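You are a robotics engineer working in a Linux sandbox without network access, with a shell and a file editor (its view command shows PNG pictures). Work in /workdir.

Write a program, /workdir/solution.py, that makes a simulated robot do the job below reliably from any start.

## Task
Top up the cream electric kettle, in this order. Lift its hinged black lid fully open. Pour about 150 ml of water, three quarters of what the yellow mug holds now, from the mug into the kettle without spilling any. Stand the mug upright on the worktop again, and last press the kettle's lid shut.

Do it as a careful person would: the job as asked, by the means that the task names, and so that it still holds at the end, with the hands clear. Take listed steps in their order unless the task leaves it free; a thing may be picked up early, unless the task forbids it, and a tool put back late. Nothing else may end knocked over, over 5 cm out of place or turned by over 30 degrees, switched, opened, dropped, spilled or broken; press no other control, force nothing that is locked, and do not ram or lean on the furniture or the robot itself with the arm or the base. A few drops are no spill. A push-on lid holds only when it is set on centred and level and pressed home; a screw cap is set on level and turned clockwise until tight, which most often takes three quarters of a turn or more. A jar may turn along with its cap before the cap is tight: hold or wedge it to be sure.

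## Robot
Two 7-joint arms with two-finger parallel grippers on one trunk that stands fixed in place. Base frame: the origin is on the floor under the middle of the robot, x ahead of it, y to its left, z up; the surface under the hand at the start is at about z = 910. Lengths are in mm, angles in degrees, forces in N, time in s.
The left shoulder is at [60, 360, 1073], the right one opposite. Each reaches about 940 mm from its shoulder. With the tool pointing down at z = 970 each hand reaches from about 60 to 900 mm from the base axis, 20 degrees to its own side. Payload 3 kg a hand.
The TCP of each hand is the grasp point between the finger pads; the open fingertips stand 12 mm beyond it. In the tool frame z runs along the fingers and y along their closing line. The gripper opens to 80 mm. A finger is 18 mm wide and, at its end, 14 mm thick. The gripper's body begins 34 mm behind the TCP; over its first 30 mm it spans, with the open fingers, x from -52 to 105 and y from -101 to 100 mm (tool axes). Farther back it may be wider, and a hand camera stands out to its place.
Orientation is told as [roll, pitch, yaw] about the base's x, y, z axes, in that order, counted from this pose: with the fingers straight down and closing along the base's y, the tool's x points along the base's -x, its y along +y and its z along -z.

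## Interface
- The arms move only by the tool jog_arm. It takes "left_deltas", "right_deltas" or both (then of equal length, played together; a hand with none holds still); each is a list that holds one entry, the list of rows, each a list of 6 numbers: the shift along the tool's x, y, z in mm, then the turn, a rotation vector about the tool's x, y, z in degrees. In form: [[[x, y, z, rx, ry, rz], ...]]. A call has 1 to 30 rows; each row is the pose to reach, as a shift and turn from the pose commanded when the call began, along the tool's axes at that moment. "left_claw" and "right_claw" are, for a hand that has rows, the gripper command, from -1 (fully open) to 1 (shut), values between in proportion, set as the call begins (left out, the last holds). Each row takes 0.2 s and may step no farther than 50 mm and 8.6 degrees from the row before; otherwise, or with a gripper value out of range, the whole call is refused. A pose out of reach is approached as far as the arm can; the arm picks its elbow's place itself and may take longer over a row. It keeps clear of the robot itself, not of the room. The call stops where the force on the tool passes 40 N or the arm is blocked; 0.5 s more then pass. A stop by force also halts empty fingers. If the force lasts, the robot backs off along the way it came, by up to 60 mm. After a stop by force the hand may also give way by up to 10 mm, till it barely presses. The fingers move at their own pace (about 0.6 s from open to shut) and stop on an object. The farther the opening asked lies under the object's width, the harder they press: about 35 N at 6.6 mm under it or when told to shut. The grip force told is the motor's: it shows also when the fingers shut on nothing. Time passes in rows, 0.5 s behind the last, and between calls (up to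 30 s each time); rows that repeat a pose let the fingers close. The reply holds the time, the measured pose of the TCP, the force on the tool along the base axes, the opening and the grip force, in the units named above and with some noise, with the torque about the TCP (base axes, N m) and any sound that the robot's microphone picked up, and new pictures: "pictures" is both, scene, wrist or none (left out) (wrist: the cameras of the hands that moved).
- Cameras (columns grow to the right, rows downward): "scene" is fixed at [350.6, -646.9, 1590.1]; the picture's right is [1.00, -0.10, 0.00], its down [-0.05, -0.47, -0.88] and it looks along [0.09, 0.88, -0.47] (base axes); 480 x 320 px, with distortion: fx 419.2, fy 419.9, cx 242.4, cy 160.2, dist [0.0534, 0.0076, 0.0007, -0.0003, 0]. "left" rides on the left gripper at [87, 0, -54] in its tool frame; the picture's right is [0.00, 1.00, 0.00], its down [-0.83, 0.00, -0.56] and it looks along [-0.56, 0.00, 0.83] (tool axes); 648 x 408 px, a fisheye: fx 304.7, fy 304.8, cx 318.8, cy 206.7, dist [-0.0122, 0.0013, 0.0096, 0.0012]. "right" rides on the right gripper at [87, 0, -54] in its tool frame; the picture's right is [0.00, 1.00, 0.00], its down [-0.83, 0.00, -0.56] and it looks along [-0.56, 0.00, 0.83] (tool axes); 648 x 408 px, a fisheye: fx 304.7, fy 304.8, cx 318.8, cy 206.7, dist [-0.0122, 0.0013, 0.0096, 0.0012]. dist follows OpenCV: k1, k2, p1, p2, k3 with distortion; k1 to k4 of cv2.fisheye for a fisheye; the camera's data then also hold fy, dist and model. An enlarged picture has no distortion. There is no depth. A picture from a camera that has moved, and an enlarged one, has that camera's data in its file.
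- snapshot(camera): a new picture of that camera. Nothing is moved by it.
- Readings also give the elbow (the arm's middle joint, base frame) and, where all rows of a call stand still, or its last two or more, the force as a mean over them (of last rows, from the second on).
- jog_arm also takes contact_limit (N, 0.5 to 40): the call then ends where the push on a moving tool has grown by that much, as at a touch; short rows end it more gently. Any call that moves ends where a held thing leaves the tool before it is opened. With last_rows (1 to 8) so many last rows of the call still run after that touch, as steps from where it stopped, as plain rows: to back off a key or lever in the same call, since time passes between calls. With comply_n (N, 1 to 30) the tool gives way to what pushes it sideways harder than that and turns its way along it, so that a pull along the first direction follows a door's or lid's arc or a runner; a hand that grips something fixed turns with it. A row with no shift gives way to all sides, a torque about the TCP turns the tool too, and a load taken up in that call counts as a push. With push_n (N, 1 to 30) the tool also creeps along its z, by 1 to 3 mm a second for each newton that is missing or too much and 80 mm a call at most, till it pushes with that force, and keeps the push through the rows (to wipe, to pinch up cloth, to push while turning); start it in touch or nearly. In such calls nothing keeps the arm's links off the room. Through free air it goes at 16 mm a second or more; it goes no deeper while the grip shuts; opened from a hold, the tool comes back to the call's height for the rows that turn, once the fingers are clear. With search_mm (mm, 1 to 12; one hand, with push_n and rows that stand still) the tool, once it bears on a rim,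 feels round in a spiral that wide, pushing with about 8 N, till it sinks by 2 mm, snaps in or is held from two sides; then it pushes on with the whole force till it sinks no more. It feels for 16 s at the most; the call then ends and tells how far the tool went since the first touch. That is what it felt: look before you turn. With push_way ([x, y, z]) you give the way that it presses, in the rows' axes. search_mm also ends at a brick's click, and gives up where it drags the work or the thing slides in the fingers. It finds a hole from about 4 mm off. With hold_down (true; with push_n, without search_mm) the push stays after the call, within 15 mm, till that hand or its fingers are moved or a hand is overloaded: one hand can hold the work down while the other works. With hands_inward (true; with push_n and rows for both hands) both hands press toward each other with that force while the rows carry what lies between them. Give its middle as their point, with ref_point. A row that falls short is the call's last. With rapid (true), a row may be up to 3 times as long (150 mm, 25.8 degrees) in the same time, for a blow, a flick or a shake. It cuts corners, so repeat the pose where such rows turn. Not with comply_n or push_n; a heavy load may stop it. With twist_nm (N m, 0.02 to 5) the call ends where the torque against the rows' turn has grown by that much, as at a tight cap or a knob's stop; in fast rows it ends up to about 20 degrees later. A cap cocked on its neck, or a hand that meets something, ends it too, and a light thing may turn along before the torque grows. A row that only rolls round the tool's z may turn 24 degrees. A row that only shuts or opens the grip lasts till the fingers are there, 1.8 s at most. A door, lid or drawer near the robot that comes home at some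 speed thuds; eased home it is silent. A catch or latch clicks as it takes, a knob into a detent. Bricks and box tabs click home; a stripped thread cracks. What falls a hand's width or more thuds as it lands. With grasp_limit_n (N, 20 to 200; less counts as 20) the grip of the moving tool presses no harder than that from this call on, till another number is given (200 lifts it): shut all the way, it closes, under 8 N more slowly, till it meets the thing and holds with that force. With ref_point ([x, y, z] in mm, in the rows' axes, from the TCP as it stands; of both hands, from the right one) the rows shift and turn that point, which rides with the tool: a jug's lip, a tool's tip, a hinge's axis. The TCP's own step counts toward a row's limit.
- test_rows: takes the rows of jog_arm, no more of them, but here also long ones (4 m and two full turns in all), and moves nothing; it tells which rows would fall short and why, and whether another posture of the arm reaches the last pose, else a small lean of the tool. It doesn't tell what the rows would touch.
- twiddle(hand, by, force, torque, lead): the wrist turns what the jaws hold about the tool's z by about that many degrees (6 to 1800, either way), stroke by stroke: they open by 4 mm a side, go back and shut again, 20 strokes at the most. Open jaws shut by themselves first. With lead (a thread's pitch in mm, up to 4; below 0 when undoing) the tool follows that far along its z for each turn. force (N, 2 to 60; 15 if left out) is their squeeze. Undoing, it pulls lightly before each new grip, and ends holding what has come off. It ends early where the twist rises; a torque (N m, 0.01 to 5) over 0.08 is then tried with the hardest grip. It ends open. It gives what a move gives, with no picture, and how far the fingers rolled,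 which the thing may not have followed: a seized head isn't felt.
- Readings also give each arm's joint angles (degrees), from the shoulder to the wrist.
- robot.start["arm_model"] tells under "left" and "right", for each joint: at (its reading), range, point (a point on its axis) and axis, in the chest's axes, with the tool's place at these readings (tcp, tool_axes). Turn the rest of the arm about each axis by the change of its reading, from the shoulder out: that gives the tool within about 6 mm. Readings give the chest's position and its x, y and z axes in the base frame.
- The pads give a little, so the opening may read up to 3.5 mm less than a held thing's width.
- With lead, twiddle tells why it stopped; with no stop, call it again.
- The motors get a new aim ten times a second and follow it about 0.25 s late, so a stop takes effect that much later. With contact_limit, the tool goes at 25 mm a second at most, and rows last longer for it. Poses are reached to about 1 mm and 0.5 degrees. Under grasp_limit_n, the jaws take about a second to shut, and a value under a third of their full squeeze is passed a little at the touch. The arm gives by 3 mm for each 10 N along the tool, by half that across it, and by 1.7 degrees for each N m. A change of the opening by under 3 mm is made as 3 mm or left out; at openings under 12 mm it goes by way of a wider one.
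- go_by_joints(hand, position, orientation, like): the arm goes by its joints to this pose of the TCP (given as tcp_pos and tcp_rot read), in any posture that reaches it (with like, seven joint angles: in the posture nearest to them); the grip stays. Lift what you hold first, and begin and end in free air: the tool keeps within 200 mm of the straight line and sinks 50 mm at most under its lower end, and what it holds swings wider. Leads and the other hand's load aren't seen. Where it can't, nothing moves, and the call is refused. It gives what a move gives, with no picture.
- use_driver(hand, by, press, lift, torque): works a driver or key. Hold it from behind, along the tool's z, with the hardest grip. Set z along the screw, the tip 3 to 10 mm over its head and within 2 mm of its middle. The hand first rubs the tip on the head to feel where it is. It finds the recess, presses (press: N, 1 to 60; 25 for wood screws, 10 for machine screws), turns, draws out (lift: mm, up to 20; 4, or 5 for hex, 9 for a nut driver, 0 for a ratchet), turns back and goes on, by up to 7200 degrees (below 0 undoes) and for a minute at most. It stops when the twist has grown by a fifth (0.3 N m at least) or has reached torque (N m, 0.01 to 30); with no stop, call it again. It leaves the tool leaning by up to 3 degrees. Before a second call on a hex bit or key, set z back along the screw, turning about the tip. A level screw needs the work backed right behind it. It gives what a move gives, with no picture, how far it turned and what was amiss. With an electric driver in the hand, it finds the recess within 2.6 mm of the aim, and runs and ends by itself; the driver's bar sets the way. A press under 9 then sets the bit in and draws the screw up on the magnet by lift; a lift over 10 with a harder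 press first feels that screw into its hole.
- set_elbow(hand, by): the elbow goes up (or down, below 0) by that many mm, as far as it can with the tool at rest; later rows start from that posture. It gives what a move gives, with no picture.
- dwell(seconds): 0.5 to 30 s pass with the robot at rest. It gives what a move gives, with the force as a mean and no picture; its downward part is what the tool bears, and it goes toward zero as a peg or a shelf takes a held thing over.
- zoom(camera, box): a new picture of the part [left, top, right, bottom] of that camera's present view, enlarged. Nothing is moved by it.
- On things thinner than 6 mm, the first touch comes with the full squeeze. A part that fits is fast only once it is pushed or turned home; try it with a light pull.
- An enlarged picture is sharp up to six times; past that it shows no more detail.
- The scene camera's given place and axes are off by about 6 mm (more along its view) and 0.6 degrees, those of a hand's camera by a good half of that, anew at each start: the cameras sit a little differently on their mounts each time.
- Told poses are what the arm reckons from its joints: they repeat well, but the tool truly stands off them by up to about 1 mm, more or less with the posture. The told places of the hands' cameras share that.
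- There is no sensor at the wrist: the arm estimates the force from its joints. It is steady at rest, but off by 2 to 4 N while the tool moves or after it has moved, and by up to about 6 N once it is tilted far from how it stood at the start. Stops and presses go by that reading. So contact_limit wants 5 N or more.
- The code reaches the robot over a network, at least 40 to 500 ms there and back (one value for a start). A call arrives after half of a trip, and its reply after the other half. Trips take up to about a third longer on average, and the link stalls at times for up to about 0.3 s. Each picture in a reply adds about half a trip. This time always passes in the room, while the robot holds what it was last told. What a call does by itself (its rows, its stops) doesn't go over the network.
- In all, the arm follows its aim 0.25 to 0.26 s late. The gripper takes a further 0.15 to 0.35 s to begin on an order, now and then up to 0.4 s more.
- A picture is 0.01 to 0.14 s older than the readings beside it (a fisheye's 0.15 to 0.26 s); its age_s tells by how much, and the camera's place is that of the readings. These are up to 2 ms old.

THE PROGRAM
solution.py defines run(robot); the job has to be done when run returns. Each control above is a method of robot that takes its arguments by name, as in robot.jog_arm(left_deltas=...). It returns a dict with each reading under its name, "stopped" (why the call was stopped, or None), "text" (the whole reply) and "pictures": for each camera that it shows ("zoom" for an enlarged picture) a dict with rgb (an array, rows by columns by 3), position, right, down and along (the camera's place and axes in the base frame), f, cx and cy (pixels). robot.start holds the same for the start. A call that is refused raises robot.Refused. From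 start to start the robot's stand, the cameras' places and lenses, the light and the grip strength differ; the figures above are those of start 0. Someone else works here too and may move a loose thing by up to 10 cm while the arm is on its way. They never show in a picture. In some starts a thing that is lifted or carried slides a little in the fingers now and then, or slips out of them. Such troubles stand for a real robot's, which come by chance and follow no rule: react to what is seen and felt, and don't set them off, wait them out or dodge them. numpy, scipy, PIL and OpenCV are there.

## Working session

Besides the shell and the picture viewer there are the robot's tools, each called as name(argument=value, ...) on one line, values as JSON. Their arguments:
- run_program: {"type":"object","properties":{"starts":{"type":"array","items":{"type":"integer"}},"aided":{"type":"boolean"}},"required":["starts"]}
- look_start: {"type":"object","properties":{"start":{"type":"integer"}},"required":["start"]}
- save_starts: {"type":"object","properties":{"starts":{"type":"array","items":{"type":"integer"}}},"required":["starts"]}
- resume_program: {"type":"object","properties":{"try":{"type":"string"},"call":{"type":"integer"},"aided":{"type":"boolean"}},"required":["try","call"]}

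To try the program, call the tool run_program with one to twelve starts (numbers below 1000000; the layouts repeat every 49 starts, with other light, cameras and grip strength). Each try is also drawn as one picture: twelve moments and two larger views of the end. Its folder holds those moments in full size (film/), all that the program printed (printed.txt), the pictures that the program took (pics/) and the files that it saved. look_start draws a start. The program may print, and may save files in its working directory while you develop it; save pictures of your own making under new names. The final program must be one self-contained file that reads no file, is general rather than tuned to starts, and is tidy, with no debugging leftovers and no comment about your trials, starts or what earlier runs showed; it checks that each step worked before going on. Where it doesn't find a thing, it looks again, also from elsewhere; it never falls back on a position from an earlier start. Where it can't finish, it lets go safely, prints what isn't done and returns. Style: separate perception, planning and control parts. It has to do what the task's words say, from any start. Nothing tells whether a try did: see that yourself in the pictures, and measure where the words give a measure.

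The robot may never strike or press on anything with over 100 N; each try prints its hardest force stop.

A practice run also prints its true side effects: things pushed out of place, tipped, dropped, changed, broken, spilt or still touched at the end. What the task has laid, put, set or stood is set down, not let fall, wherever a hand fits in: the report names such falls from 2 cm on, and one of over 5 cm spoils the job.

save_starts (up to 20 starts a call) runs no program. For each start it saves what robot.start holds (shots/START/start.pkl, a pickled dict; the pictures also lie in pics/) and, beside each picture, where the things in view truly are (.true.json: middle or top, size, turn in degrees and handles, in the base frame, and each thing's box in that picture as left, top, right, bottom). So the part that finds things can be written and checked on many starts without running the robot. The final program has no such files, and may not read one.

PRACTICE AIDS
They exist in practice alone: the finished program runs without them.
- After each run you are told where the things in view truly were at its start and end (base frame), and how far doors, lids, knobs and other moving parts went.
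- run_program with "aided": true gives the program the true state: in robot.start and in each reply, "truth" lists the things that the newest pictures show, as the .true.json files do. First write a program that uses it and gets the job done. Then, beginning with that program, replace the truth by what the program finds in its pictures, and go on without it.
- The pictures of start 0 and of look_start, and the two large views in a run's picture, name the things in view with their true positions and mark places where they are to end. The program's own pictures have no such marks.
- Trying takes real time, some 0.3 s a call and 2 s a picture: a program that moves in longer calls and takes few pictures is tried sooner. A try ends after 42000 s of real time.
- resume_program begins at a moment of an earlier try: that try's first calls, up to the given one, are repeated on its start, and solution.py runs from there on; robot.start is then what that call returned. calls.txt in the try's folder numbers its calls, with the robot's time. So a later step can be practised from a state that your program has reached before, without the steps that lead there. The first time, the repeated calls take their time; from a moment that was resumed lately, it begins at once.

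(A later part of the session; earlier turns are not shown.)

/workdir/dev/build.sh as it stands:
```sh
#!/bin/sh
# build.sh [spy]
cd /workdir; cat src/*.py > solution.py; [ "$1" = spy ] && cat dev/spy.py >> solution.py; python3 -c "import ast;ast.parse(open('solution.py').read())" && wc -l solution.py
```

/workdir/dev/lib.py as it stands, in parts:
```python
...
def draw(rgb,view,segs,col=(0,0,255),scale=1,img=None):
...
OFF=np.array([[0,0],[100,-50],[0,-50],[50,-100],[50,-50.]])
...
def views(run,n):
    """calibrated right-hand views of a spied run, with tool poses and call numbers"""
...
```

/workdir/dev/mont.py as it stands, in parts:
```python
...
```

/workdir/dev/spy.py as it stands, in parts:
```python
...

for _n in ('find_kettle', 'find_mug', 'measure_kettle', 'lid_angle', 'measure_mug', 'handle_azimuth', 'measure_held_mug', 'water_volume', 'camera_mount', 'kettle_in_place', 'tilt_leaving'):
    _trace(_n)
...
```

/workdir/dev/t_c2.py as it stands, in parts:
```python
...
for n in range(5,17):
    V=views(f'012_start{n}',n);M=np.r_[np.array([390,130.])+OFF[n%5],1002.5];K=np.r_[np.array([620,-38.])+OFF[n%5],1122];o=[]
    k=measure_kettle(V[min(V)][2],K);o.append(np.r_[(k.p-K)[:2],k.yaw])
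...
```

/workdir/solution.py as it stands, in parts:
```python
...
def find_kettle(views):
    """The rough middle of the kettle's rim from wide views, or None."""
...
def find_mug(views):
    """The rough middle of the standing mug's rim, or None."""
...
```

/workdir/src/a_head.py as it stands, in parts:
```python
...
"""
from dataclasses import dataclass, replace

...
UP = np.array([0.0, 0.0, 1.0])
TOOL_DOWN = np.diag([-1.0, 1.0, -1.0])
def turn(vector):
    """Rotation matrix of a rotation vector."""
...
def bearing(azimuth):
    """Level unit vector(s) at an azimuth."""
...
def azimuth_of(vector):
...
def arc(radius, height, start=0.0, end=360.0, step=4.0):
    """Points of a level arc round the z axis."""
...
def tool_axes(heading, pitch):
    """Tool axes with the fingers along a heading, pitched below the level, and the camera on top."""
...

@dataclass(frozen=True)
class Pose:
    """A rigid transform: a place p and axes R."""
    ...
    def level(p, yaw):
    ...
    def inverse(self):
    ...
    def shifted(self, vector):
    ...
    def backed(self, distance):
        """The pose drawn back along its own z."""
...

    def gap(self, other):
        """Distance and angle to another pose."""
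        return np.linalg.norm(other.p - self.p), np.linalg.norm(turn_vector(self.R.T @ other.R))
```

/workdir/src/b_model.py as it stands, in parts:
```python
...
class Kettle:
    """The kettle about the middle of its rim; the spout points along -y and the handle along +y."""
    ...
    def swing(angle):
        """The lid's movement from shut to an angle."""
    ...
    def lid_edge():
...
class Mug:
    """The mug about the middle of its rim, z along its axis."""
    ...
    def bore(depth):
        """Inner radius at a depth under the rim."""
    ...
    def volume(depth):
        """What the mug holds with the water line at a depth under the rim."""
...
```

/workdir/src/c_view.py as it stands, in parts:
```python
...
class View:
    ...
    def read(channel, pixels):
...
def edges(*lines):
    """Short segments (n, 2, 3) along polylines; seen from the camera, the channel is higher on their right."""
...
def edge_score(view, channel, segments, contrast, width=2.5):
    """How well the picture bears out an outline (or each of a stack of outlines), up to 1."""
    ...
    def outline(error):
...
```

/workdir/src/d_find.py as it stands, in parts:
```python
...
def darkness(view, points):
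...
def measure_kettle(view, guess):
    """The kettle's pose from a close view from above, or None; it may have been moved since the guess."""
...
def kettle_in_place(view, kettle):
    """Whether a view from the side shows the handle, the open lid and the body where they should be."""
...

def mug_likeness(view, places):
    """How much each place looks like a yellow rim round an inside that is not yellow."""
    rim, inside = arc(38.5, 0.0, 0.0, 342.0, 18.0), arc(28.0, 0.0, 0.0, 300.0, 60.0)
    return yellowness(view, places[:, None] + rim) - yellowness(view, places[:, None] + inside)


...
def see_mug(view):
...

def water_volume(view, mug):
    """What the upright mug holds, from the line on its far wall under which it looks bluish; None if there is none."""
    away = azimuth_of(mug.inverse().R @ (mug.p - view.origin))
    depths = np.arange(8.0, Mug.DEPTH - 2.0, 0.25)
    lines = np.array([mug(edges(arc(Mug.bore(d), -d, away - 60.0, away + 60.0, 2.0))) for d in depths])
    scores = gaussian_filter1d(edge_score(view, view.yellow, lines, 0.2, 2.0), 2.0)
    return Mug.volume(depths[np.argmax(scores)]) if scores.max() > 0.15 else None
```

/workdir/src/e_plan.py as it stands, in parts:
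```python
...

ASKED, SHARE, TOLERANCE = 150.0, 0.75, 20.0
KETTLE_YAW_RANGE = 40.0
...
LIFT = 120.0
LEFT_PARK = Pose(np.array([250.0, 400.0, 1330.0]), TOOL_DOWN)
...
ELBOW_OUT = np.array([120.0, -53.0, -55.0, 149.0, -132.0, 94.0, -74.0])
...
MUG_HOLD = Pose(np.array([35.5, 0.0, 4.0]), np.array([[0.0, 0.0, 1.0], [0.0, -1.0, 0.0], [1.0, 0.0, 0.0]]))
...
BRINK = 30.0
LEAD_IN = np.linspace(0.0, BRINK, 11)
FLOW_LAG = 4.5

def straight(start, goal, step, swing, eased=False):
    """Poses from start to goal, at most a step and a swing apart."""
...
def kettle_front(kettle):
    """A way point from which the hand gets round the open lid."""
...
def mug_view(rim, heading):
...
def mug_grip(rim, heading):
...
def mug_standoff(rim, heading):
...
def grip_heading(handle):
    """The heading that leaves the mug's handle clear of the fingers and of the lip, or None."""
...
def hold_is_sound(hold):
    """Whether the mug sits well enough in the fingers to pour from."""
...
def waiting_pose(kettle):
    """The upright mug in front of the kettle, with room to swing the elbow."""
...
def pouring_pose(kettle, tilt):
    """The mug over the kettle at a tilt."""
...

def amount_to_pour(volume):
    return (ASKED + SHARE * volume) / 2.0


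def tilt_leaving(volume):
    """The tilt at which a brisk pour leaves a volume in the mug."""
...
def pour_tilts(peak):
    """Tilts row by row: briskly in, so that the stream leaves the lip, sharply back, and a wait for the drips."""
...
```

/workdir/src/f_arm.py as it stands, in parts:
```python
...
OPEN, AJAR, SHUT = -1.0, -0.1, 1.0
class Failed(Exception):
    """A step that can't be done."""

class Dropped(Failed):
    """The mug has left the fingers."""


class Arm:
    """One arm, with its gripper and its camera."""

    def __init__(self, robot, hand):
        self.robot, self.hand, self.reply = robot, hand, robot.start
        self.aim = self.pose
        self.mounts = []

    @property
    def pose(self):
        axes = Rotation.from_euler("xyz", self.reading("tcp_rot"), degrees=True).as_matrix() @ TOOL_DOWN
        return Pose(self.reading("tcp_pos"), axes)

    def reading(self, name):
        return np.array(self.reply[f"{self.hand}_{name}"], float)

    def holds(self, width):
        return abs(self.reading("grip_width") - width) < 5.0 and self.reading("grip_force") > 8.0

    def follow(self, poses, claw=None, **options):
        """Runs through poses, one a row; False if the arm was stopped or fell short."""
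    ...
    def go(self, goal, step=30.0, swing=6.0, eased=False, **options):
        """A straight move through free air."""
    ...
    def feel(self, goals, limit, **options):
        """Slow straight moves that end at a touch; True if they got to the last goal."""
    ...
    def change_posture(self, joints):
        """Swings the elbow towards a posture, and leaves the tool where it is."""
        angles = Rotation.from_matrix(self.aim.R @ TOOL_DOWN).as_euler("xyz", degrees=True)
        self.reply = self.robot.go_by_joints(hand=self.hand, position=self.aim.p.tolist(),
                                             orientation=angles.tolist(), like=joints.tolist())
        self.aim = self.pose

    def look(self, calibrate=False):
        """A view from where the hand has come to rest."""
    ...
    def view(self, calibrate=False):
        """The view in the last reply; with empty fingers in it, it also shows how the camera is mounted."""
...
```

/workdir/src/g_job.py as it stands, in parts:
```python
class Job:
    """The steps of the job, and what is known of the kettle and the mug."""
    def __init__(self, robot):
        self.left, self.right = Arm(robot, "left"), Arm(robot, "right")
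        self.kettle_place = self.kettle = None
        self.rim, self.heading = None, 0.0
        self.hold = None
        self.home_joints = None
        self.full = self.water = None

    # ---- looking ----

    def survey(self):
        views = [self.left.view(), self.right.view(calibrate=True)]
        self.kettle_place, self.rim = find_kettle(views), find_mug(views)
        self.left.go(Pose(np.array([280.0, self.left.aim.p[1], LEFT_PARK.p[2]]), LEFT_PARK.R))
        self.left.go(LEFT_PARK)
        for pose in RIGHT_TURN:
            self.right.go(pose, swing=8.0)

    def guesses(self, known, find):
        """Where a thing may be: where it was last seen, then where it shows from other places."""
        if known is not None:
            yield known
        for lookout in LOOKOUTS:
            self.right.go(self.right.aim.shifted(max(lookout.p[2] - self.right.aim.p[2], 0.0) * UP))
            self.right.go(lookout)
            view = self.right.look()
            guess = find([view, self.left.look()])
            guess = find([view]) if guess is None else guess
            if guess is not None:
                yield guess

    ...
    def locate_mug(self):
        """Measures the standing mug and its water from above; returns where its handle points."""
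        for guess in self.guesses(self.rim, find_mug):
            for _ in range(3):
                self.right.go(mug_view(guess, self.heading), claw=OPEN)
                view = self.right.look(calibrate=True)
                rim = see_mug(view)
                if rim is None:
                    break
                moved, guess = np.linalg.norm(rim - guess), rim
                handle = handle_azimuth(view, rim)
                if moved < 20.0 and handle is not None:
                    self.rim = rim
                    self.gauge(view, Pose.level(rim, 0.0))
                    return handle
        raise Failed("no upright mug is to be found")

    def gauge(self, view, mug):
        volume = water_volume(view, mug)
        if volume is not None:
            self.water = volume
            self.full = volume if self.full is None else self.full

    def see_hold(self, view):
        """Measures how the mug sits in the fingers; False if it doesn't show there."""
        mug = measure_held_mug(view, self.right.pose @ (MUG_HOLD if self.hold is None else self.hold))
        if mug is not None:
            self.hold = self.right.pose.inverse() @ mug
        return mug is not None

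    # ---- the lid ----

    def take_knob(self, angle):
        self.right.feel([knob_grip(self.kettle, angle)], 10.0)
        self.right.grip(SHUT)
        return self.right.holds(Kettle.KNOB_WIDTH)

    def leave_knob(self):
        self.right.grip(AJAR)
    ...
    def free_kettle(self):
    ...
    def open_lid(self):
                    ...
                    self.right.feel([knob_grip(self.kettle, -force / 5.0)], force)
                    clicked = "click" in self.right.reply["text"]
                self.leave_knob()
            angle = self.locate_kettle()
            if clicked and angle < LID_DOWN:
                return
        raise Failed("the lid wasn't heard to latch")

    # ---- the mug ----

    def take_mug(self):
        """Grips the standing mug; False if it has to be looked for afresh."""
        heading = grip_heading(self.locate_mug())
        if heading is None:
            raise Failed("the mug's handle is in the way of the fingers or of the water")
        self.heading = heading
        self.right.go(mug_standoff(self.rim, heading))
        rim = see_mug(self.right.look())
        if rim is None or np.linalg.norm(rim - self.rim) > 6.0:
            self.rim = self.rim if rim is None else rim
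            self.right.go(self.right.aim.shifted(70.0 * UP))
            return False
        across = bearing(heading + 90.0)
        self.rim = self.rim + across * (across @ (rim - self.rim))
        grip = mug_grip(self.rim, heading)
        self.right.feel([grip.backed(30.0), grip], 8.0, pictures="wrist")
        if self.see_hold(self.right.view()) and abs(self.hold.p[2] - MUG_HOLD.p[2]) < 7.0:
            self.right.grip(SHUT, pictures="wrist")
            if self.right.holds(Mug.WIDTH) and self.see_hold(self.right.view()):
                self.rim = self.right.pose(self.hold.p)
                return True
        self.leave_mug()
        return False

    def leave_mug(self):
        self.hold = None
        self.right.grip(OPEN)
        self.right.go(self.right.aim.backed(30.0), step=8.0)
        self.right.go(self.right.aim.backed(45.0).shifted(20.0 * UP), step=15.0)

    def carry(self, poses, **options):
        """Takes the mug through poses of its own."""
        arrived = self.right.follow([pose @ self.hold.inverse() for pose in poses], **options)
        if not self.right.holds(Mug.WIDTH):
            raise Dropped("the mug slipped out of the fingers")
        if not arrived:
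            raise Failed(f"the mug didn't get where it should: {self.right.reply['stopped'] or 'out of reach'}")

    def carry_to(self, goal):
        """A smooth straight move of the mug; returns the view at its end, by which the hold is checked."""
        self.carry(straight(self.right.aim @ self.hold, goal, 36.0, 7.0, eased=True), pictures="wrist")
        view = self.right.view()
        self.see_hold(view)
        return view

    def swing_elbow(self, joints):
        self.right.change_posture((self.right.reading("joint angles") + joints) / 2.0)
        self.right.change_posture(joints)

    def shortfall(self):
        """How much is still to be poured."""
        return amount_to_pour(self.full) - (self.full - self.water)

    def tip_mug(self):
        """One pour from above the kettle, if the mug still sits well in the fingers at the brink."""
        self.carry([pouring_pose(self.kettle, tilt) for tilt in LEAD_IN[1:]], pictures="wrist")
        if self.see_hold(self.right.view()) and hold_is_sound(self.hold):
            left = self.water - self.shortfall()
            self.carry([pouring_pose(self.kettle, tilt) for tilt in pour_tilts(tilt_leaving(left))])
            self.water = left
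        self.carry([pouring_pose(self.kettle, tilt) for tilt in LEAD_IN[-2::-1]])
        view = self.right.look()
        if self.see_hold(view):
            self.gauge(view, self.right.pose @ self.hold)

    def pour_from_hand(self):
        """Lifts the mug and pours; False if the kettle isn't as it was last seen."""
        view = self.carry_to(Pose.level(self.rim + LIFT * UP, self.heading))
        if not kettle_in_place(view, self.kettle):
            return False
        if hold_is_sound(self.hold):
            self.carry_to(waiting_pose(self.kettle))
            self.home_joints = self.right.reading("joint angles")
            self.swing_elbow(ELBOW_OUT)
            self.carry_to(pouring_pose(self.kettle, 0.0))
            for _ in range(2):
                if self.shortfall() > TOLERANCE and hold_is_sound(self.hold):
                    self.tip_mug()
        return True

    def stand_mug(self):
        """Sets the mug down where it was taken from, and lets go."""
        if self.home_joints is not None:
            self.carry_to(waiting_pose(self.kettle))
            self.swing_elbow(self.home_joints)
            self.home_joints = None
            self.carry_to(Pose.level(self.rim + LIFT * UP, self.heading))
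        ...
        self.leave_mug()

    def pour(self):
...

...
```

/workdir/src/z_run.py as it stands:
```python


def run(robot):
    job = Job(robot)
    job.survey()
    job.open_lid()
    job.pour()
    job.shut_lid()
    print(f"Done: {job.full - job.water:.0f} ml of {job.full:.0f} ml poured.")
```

View /workdir/dev/m1.png

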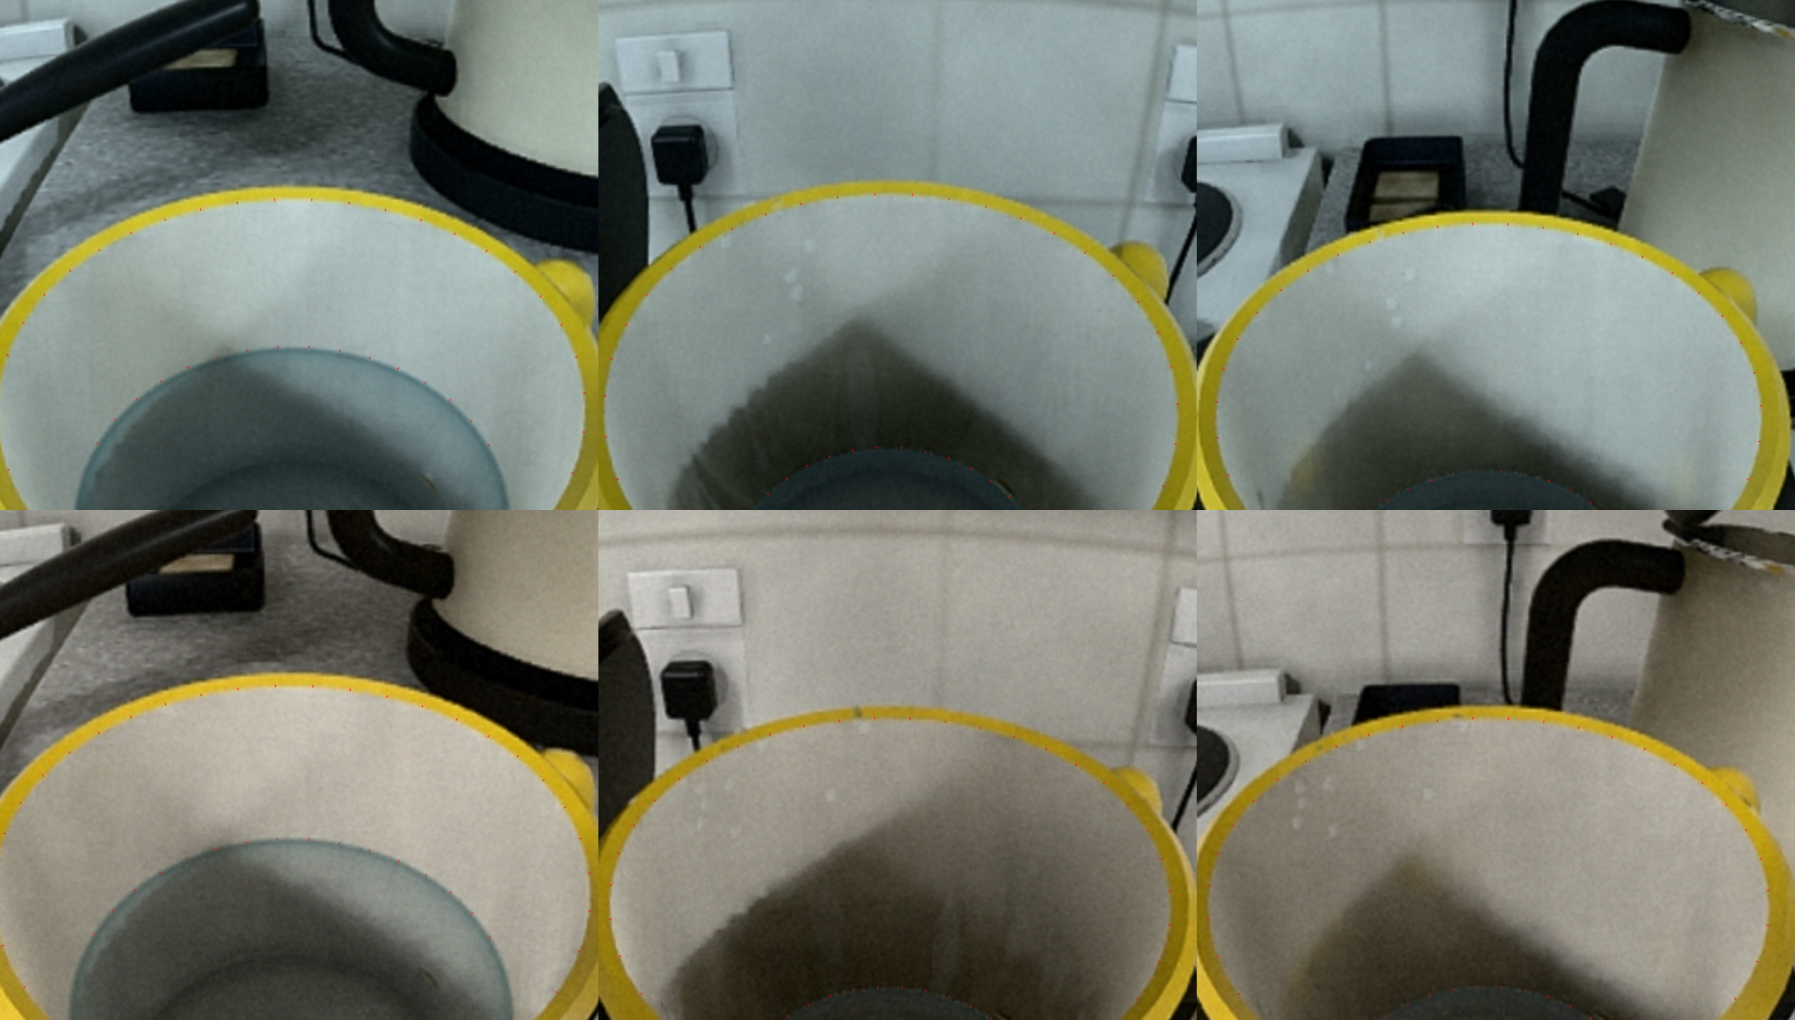

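```bash
cd /workdir; python3 - <<'EOF'
s=open('src/d_find.py').read()
s=s[:s.index('def water_volume')]+'''def water_volume(view, mug):
    """What the nearly upright mug holds, from the level line on its far wall under which it looks bluish; or None."""
    away = azimuth_of(mug.R.T @ (mug.p - view.origin))
    depths = np.arange(8.0, Mug.DEPTH - 2.0, 0.25)
    lines = np.array([edges(arc(Mug.bore(d), 0.0, away - 60.0, away + 60.0, 2.0)) for d in depths])
    lines[..., 2] = -depths[:, None, None] - lines @ mug.R[2] / mug.R[2, 2]
    scores = gaussian_filter1d(edge_score(view, view.yellow, mug(lines), 0.2, 2.0), 2.0)
    return Mug.volume(depths[np.argmax(scores)]) if scores.max() > 0.15 else None


'''
open('src/d_find.py','w').write(s)
EOF
cd dev; python3 t_c2.py | cut -d']' -f4- ; cat > t_c5.py <<'EOF'
from lib import *
ims=[];n=7;V=views(f'012_start{n}',n);K=Pose.level(np.r_[np.array([620,-38.])+OFF[n%5],1122],0)
for c in (31,32,35,36):
    p,t,v=V[c];im=draw(p['rgb'],v,(K@Kettle.swing(82))(edges(*Kettle.lid_edge())));im=draw(p['rgb'],v,K(Kettle.outline(False)),img=im,col=(255,0,0));ims.append(im)
cv2.imwrite('m1.png',np.vstack([np.hstack(ims[:2]),np.hstack(ims[2:])]))
EOF
python3 t_c5.py
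```

```text
 200 200 200 200 52 52 52 52 [31.2  0.4  7.1]
 200 200 200 199 52 53 52 52 [36.1  0.5  6.3]
 200 200 196 200 52 50 52 50 [35.7  0.1  4.8]
 200 200 198 200 51 47 51 51 [36.4  0.6  4.6]
 199 198 200 200 56 57 57 56 [36.9  0.6  4.1]
 200 198 203 200 55 58 54 54 [29.7 -0.2  7.7]
 199 198 199 197 51 51 52 52 [35.8  0.7  5. ]
 201 200 200 201 63 63 60 63 [29.1  0.1  8.1]
 200 199 199 200 52 52 53 52 [36.4  0.5  4.5]
 199 200 198 198 51 53 51 51 [36.   0.3  4.7]
 200 201 200 200 55 53 54 54 [34.2  0.4  9.9]
 200 198 204 200 53 52 54 54 [35.4  0.5  4.2]
```

View /workdir/dev/m1.png

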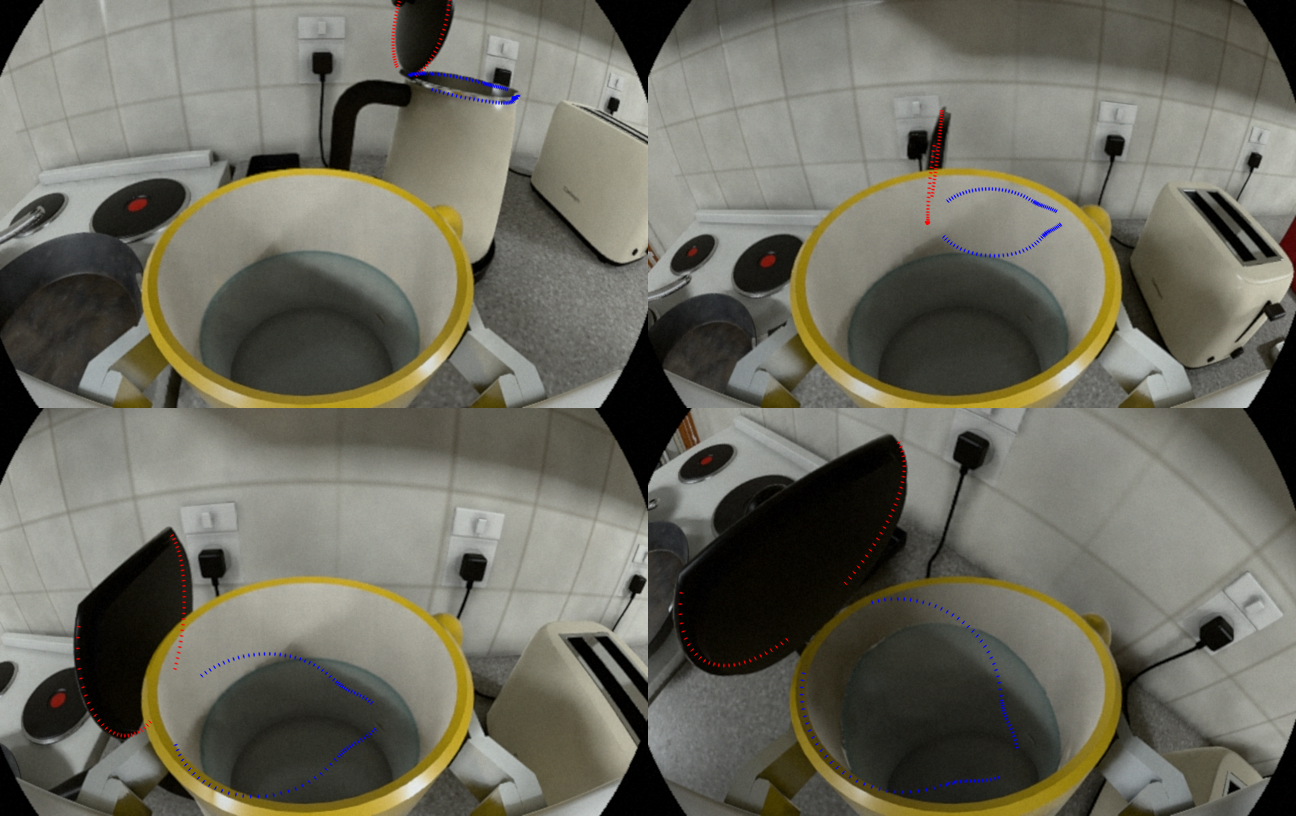

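```bash
cd /workdir/dev; cat > t_c6.py <<'EOF'
from lib import *
np.set_printoptions(suppress=True,linewidth=220,precision=2)
sh=[(0,0),(15,0),(-15,0),(0,15),(0,-15),(30,0),(-30,0),(0,30),(0,-30),(20,20),(-20,-20),(20,-20),(-20,20)]
face=Kettle.swing(82)(np.concatenate([arc(52,3,-40,30,10),arc(52,3,150,220,10),[[x,-32,3] for x in (-30,-15,0,15,30)]]))
for run,n in [(f'011_start{n}',n) for n in (1,2,3,4)]+[(f'012_start{n}',n) for n in range(5,17)]:
    V=views(run,n);K=measure_kettle(V[24][2],np.r_[np.array([620,-38.])+OFF[n%5],1122])
    print(n,np.array([darkness(V[36][2],K.shifted([*s,0])(face)) for s in sh]),''.join('T' if kettle_in_place(V[31][2],K.shifted([*s,0])) else '.' for s in sh), np.round([darkness(V[31][2], K(np.concatenate([Kettle.HANDLE[:3], Kettle.swing(Kettle.OPEN)([[0.0, 40.0, 8.0], [0.0, 25.0, 8.0], [0.0, 10.0, 8.0]])]))),darkness(V[31][2], K(arc(60.0, -20.0, 140.0, 220.0, 20.0)))],2))
EOF
python3 t_c6.py
```

```text
1 [1.   0.71 0.72 0.73 0.43 0.57 0.64 0.62 0.3  0.71 0.44 0.62 0.59] TTT.TTT.T..T. [1. 0.]
2 [1.   0.81 0.67 0.64 0.39 0.57 0.57 0.54 0.19 0.62 0.4  0.6  0.49] TTT.TTT.T.TT. [1. 0.]
3 [1.   0.8  0.68 0.68 0.42 0.57 0.62 0.61 0.29 0.71 0.39 0.65 0.56] TTT.TTT.T..T. [1. 0.]
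4 [1.   0.72 0.73 0.81 0.45 0.57 0.67 0.56 0.29 0.71 0.52 0.69 0.64] TTT.T.T.T..T. [1. 0.]
5 [1.   0.76 0.65 0.72 0.43 0.57 0.57 0.57 0.32 0.71 0.51 0.75 0.51] TTT.TTT.T..T. [1. 0.]
6 [1.   0.67 0.7  0.73 0.43 0.57 0.65 0.62 0.29 0.71 0.33 0.59 0.62] TTT.TTT.T..T. [1. 0.]
7 [1.   0.68 0.68 0.82 0.48 0.57 0.62 0.59 0.21 0.76 0.62 0.46 0.57] TTT.TTT.T..T. [1. 0.]
8 [1.   0.67 0.73 0.77 0.44 0.57 0.71 0.56 0.33 0.71 0.44 0.62 0.74] TTT.T.T.T..T. [1. 0.]
9 [1.   0.77 0.73 0.73 0.44 0.57 0.62 0.61 0.31 0.7  0.57 0.59 0.59] TTT.TTT.T..T. [1. 0.]
10 [1.   0.8  0.64 0.68 0.41 0.57 0.57 0.59 0.31 0.71 0.55 0.73 0.5 ] TTT.TTT.T..T. [1. 0.]
11 [1.   0.76 0.69 0.74 0.41 0.57 0.61 0.6  0.21 0.71 0.49 0.59 0.54] TTT.T.T.T.TT. [1. 0.]
12 [1.   0.71 0.66 0.74 0.41 0.57 0.58 0.66 0.32 0.68 0.53 0.65 0.55] TTT.TTT.T..T. [1. 0.]
13 [1.   0.71 0.72 0.77 0.43 0.57 0.62 0.53 0.24 0.7  0.3  0.65 0.6 ] TTT.T.T.T.TT. [0.99 0.  ]
14 [1.   0.74 0.72 0.76 0.42 0.57 0.62 0.65 0.31 0.7  0.58 0.63 0.55] TTT.TTT.T..T. [1. 0.]
15 [1.   0.72 0.7  0.77 0.52 0.57 0.57 0.5  0.19 0.71 0.61 0.48 0.5 ] TTT.TTT.T.TT. [1. 0.]
16 [1.   0.67 0.68 0.79 0.44 0.57 0.63 0.64 0.32 0.71 0.3  0.56 0.67] TTT.TTT.T.TT. [1. 0.]
```

```bash
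cd /workdir; python3 - <<'EOF'
s=open('src/a_head.py').read()
s=s.replace('''@dataclass(frozen=True)
class Pose:''','''def told_axes(angles):
    """Tool axes from roll, pitch and yaw as the robot tells them."""
    return Rotation.from_euler("xyz", angles, degrees=True).as_matrix() @ TOOL_DOWN


def told_angles(axes):
    """Roll, pitch and yaw of tool axes; exact also at a pitch of 90 degrees."""
    matrix = axes @ TOOL_DOWN
    roll = np.degrees(np.arctan2(matrix[2, 1], matrix[2, 2]))
    rest = matrix @ turn([-roll, 0.0, 0.0])
    pitch, yaw = np.degrees(np.arctan2([-rest[2, 0], -rest[0, 1]], [rest[2, 2], rest[1, 1]]))
    return [float(roll), float(pitch), float(yaw)]


@dataclass(frozen=True)
class Pose:''').replace("import dataclass, replace","import dataclass")
s=s.replace('''    def gap(self, other):''','''    @property
    def tilt(self):
        return float(np.degrees(np.arccos(np.clip(self.R[2, 2], -1.0, 1.0))))

    def gap(self, other):''')
open('src/a_head.py','w').write(s)

s=open('src/d_find.py').read()
s=s.replace('''def mug_likeness''','''def lid_in_place(view, kettle):
    """Whether a view from over the kettle shows the open lid's underside where it should be."""
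    sides = np.concatenate([arc(52.0, 3.0, -40.0, 30.0, 10.0), arc(52.0, 3.0, 150.0, 220.0, 10.0)])
    top = np.linspace([-30.0, -32.0, 3.0], [30.0, -32.0, 3.0], 5)
    return darkness(view, (kettle @ Kettle.swing(Kettle.OPEN))(np.concatenate([sides, top]))) > 0.82


def mug_likeness''')
open('src/d_find.py','w').write(s)

s=open('src/e_plan.py').read()
s=s.replace("ASKED, SHARE, TOLERANCE = 150.0, 0.75, 20.0","ASKED, SHARE, TOLERANCE = 150.0, 0.75, 15.0").replace("FLOW_LAG = 4.5","FLOW_LAG = 5.0")
s=s.replace('''def amount_to_pour(volume):
    return (ASKED + SHARE * volume) / 2.0
''','''def likely_fill(gauged):
    """What the mug holds at first: as gauged, unless that is far from what the task implies."""
    implied = ASKED / SHARE
    return gauged if gauged is not None and abs(gauged / implied - 1.0) < 0.35 else implied


def amount_to_leave(fill):
    return fill - (ASKED + SHARE * fill) / 2.0
''')
open('src/e_plan.py','w').write(s)

s=open('src/f_arm.py').read()
s=s.replace('''        axes = Rotation.from_euler("xyz", self.reading("tcp_rot"), degrees=True).as_matrix() @ TOOL_DOWN
        return Pose(self.reading("tcp_pos"), axes)
''','''        """The measured pose; at a pitch of 90 degrees roll and yaw are ill-defined, and the aim's axes stand in."""
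        angles = self.reading("tcp_rot")
        return Pose(self.reading("tcp_pos"), self.aim.R if abs(angles[1]) > 89.95 else told_axes(angles))
''')
s=s.replace('''        self.aim = self.pose
        self.mounts = []''','''        self.aim = Pose(self.reading("tcp_pos"), told_axes(self.reading("tcp_rot")))
        self.mounts = []''')
s=s.replace('''        angles = Rotation.from_matrix(self.aim.R @ TOOL_DOWN).as_euler("xyz", degrees=True)
''','').replace("orientation=angles.tolist()","orientation=told_angles(self.aim.R)")
open('src/f_arm.py','w').write(s)

s=open('src/g_job.py').read()
s=s.replace("        self.full = self.water = None\n","        self.fill = self.water = None\n")
s=s.replace('"""Measures the standing mug and its water from above;','"""Measures the standing mug from above;').replace("                    self.gauge(view, Pose.level(rim, 0.0))\n","")
s=s.replace(s[s.index("    def gauge("):s.index("    def see_hold")],"")
s=s.replace("    # ---- the lid ----",'''    def gauge(self):
        """The water in the held mug, once it has settled; None if it doesn't show."""
        view = self.right.look()
        return water_volume(view, self.right.pose @ self.hold) if self.see_hold(view) else None

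    # ---- the lid ----''')
s=s[:s.index("    # ---- the mug ----")]+'''    # ---- the mug ----

    def take_mug(self, handle):
        """Grips the standing mug; False if it has to be looked for afresh."""
        heading = grip_heading(handle)
        if heading is None:
            raise Failed("the mug's handle is in the way of the fingers or of the water")
        self.heading = heading
        self.right.go(mug_standoff(self.rim, heading))
        rim = see_mug(self.right.look())
        if rim is None or np.linalg.norm(rim - self.rim) > 6.0:
            self.rim = self.rim if rim is None else rim
            self.right.go(self.right.aim.shifted(70.0 * UP))
            return False
        across = bearing(heading + 90.0)
        self.rim = self.rim + across * (across @ (rim - self.rim))
        grip = mug_grip(self.rim, heading)
        self.right.feel([grip.backed(30.0), grip], 8.0, pictures="wrist")
        if self.see_hold(self.right.view()) and abs(self.hold.p[2] - MUG_HOLD.p[2]) < 7.0:
            self.right.grip(SHUT)
            gauged = self.gauge()
            if self.right.holds(Mug.WIDTH):
                self.rim = self.right.pose(self.hold.p)
                if self.fill is None:
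                    self.fill = self.water = likely_fill(gauged)
                return True
        self.leave_mug()
        return False

    def leave_mug(self):
        self.hold = None
        self.right.grip(OPEN)
        self.right.go(self.right.aim.backed(30.0), step=8.0)
        self.right.go(self.right.aim.backed(45.0).shifted(20.0 * UP), step=15.0)

    def carry(self, poses, **options):
        """Takes the mug through poses of its own."""
        arrived = self.right.follow([pose @ self.hold.inverse() for pose in poses], **options)
        if not self.right.holds(Mug.WIDTH):
            raise Failed("the mug slipped out of the fingers")
        if not arrived:
            raise Failed(f"the mug didn't get where it should: {self.right.reply['stopped'] or 'out of reach'}")

    def carry_to(self, goal):
        """A smooth straight move of the mug; returns the view at its end, by which the hold is checked."""
        self.carry(straight(self.right.aim @ self.hold, goal, 36.0, 7.0, eased=True), pictures="wrist")
        view = self.right.view()
        self.see_hold(view)
        return view

    def swing_elbow(self, joints):
        self.right.change_posture((self.right.reading("joint angles") + joints) / 2.0)
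        self.right.change_posture(joints)

    def swing_elbow_back(self):
        if self.home_joints is not None:
            self.swing_elbow(self.home_joints)
            self.home_joints = None

    def poured_enough(self):
        return self.fill is not None and self.water <= amount_to_leave(self.fill) + TOLERANCE

    def tip_mug(self):
        """One pour, if the mug still sits well at the brink; False if the kettle isn't under it."""
        self.carry([pouring_pose(self.kettle, tilt) for tilt in LEAD_IN[1:]], pictures="wrist")
        view = self.right.view()
        kettle_stayed = lid_in_place(view, self.kettle)
        if kettle_stayed and self.see_hold(view) and hold_is_sound(self.hold):
            left = amount_to_leave(self.fill)
            self.carry([pouring_pose(self.kettle, tilt) for tilt in pour_tilts(tilt_leaving(left))])
            self.water = left
        self.carry([pouring_pose(self.kettle, tilt) for tilt in LEAD_IN[-2::-1]])
        gauged = self.gauge()
        self.water = self.water if gauged is None else gauged
        return kettle_stayed

    def pour_from_hand(self):
        """Lifts the mug and pours; False if the kettle isn't as it was last seen."""
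        view = self.carry_to(Pose.level(self.rim + LIFT * UP, self.heading))
        if not kettle_in_place(view, self.kettle):
            return False
        if hold_is_sound(self.hold):
            self.carry_to(waiting_pose(self.kettle))
            self.home_joints = self.right.reading("joint angles")
            self.swing_elbow(ELBOW_OUT)
            self.carry_to(pouring_pose(self.kettle, 0.0))
            for _ in range(2):
                if not self.poured_enough() and hold_is_sound(self.hold) and not self.tip_mug():
                    return False
        return True

    def stand_mug(self):
        """Sets the mug down where it was taken from, and lets go."""
        if self.home_joints is not None:
            for tilt in (60.0, BRINK, 0.0):
                if (self.right.aim @ self.hold).tilt > tilt + 15.0:
                    self.carry_to(pouring_pose(self.kettle, tilt))
            self.carry_to(waiting_pose(self.kettle))
            self.swing_elbow_back()
        for height in (LIFT, 20.0):
            goal = Pose.level(self.rim + height * UP, self.heading)
            if height < LIFT or np.linalg.norm((self.right.aim(self.hold.p) - self.rim)[:2]) > 20.0:
                self.carry_to(goal)
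        for depth in (2.0, 12.0):
            if not self.right.feel([Pose.level(self.rim - depth * UP, self.heading) @ self.hold.inverse()], 7.0):
                break
        self.leave_mug()

    def pour(self):
        for _ in range(8):
            handle = self.locate_mug()
            if self.poured_enough():
                self.right.go(kettle_front(self.kettle))
                return
            if self.take_mug(handle):
                kettle_stayed = self.pour_from_hand()
                self.stand_mug()
                if not kettle_stayed:
                    self.right.go(mug_view(self.rim, self.heading))
                    self.open_lid()
        raise Failed("the mug couldn't be held well enough to pour")

    # ---- after a failed step ----

    def clear_right_hand(self):
        if self.hold is not None and self.right.holds(Mug.WIDTH):
            self.stand_mug()
        else:
            self.hold = None
            self.right.grip(AJAR if self.right.holds(Kettle.KNOB_WIDTH) else OPEN)
            self.right.feel([self.right.aim.backed(70.0).shifted(20.0 * UP)], 15.0)
        if self.home_joints is not None:
            self.right.go(waiting_pose(self.kettle) @ MUG_HOLD.inverse())
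            self.swing_elbow_back()
        if self.kettle is not None:
            self.right.go(kettle_front(self.kettle))

    def clear_left_hand(self):
        if self.kettle is not None and self.left.aim.gap(LEFT_PARK)[0] > 30.0:
            self.free_kettle()


'''
open('src/g_job.py','w').write(s)
open('src/z_run.py','w').write('''def attempt(robot, step):
    """Runs a step; False, with the reason printed, if it fails."""
    try:
        step()
    except (Failed, robot.Refused) as trouble:
        print(f"Trouble: {trouble}.")
        return False
    return True


def achieve(robot, job, step):
    """Runs a step, and after a failure clears the hands and begins it afresh."""
    for _ in range(3):
        if attempt(robot, step):
            return True
        if not all([attempt(robot, job.clear_right_hand), attempt(robot, job.clear_left_hand)]):
            break
    return False


def run(robot):
    job = Job(robot)
    steps = [("look round", job.survey), ("open the lid", job.open_lid),
             ("pour the water and stand the mug back", job.pour), ("shut the lid", job.shut_lid)]
    while steps and achieve(robot, job, steps[0][1]):
        steps.pop(0)
    if steps:
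        print(f"Not done: {'; '.join(name for name, _ in steps)}.")
    else:
        print(f"Done: about {job.fill - job.water:.0f} ml of the mug's {job.fill:.0f} ml poured, and the lid latched.")
''')
s=open('src/f_arm.py').read()
s=s.replace('''class Dropped(Failed):
    """The mug has left the fingers."""


''','')
open('src/f_arm.py','w').write(s)
s=open('dev/spy.py').read()
s=s.replace("'kettle_in_place',","'kettle_in_place', 'lid_in_place',")
open('dev/spy.py','w').write(s)
EOF
dev/build.sh spy; cd dev; python3 - <<'EOF'
from lib import *
g=np.random.default_rng(0)
for R in [tool_axes(h,p) for h in (-4,0,30) for p in (0,1e-9,.01,-3,40)]+list(Rotation.random(20).as_matrix()):
    assert np.abs(told_axes(told_angles(R))-R).max()<1e-9
print('ok',tilt_leaving(50))
EOF
```

```text
1073 solution.py
ok 77.51911862996913
```

```bash
cd /workdir; python3 - <<'EOF'
s=open('src/g_job.py').read()
s=s.replace('''        self.kettle_place = self.kettle = None
        self.rim, self.heading = None, 0.0
''','''        views = [self.left.view(), self.right.view(calibrate=True)]
        self.kettle_place, self.kettle = find_kettle(views), None
        self.rim, self.heading = find_mug(views), 0.0
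''')
s=s.replace('''    # ---- looking ----

    def survey(self):
        views = [self.left.view(), self.right.view(calibrate=True)]
        self.kettle_place, self.rim = find_kettle(views), find_mug(views)
''','''    def get_ready(self):
        """Parks the left hand, and turns the right one so that its camera is on top when it points ahead."""
''').replace('''    def guesses(''','''    # ---- looking ----

    def guesses(''')
open('src/g_job.py','w').write(s)
s=open('src/z_run.py').read()
s=s.replace('("look round", job.survey)','("bring the hands into place", job.get_ready)')
open('src/z_run.py','w').write(s)
EOF
dev/build.sh spy; python3 -m pyflakes solution.py 2>/dev/null | head
```

```text
1073 solution.py
```

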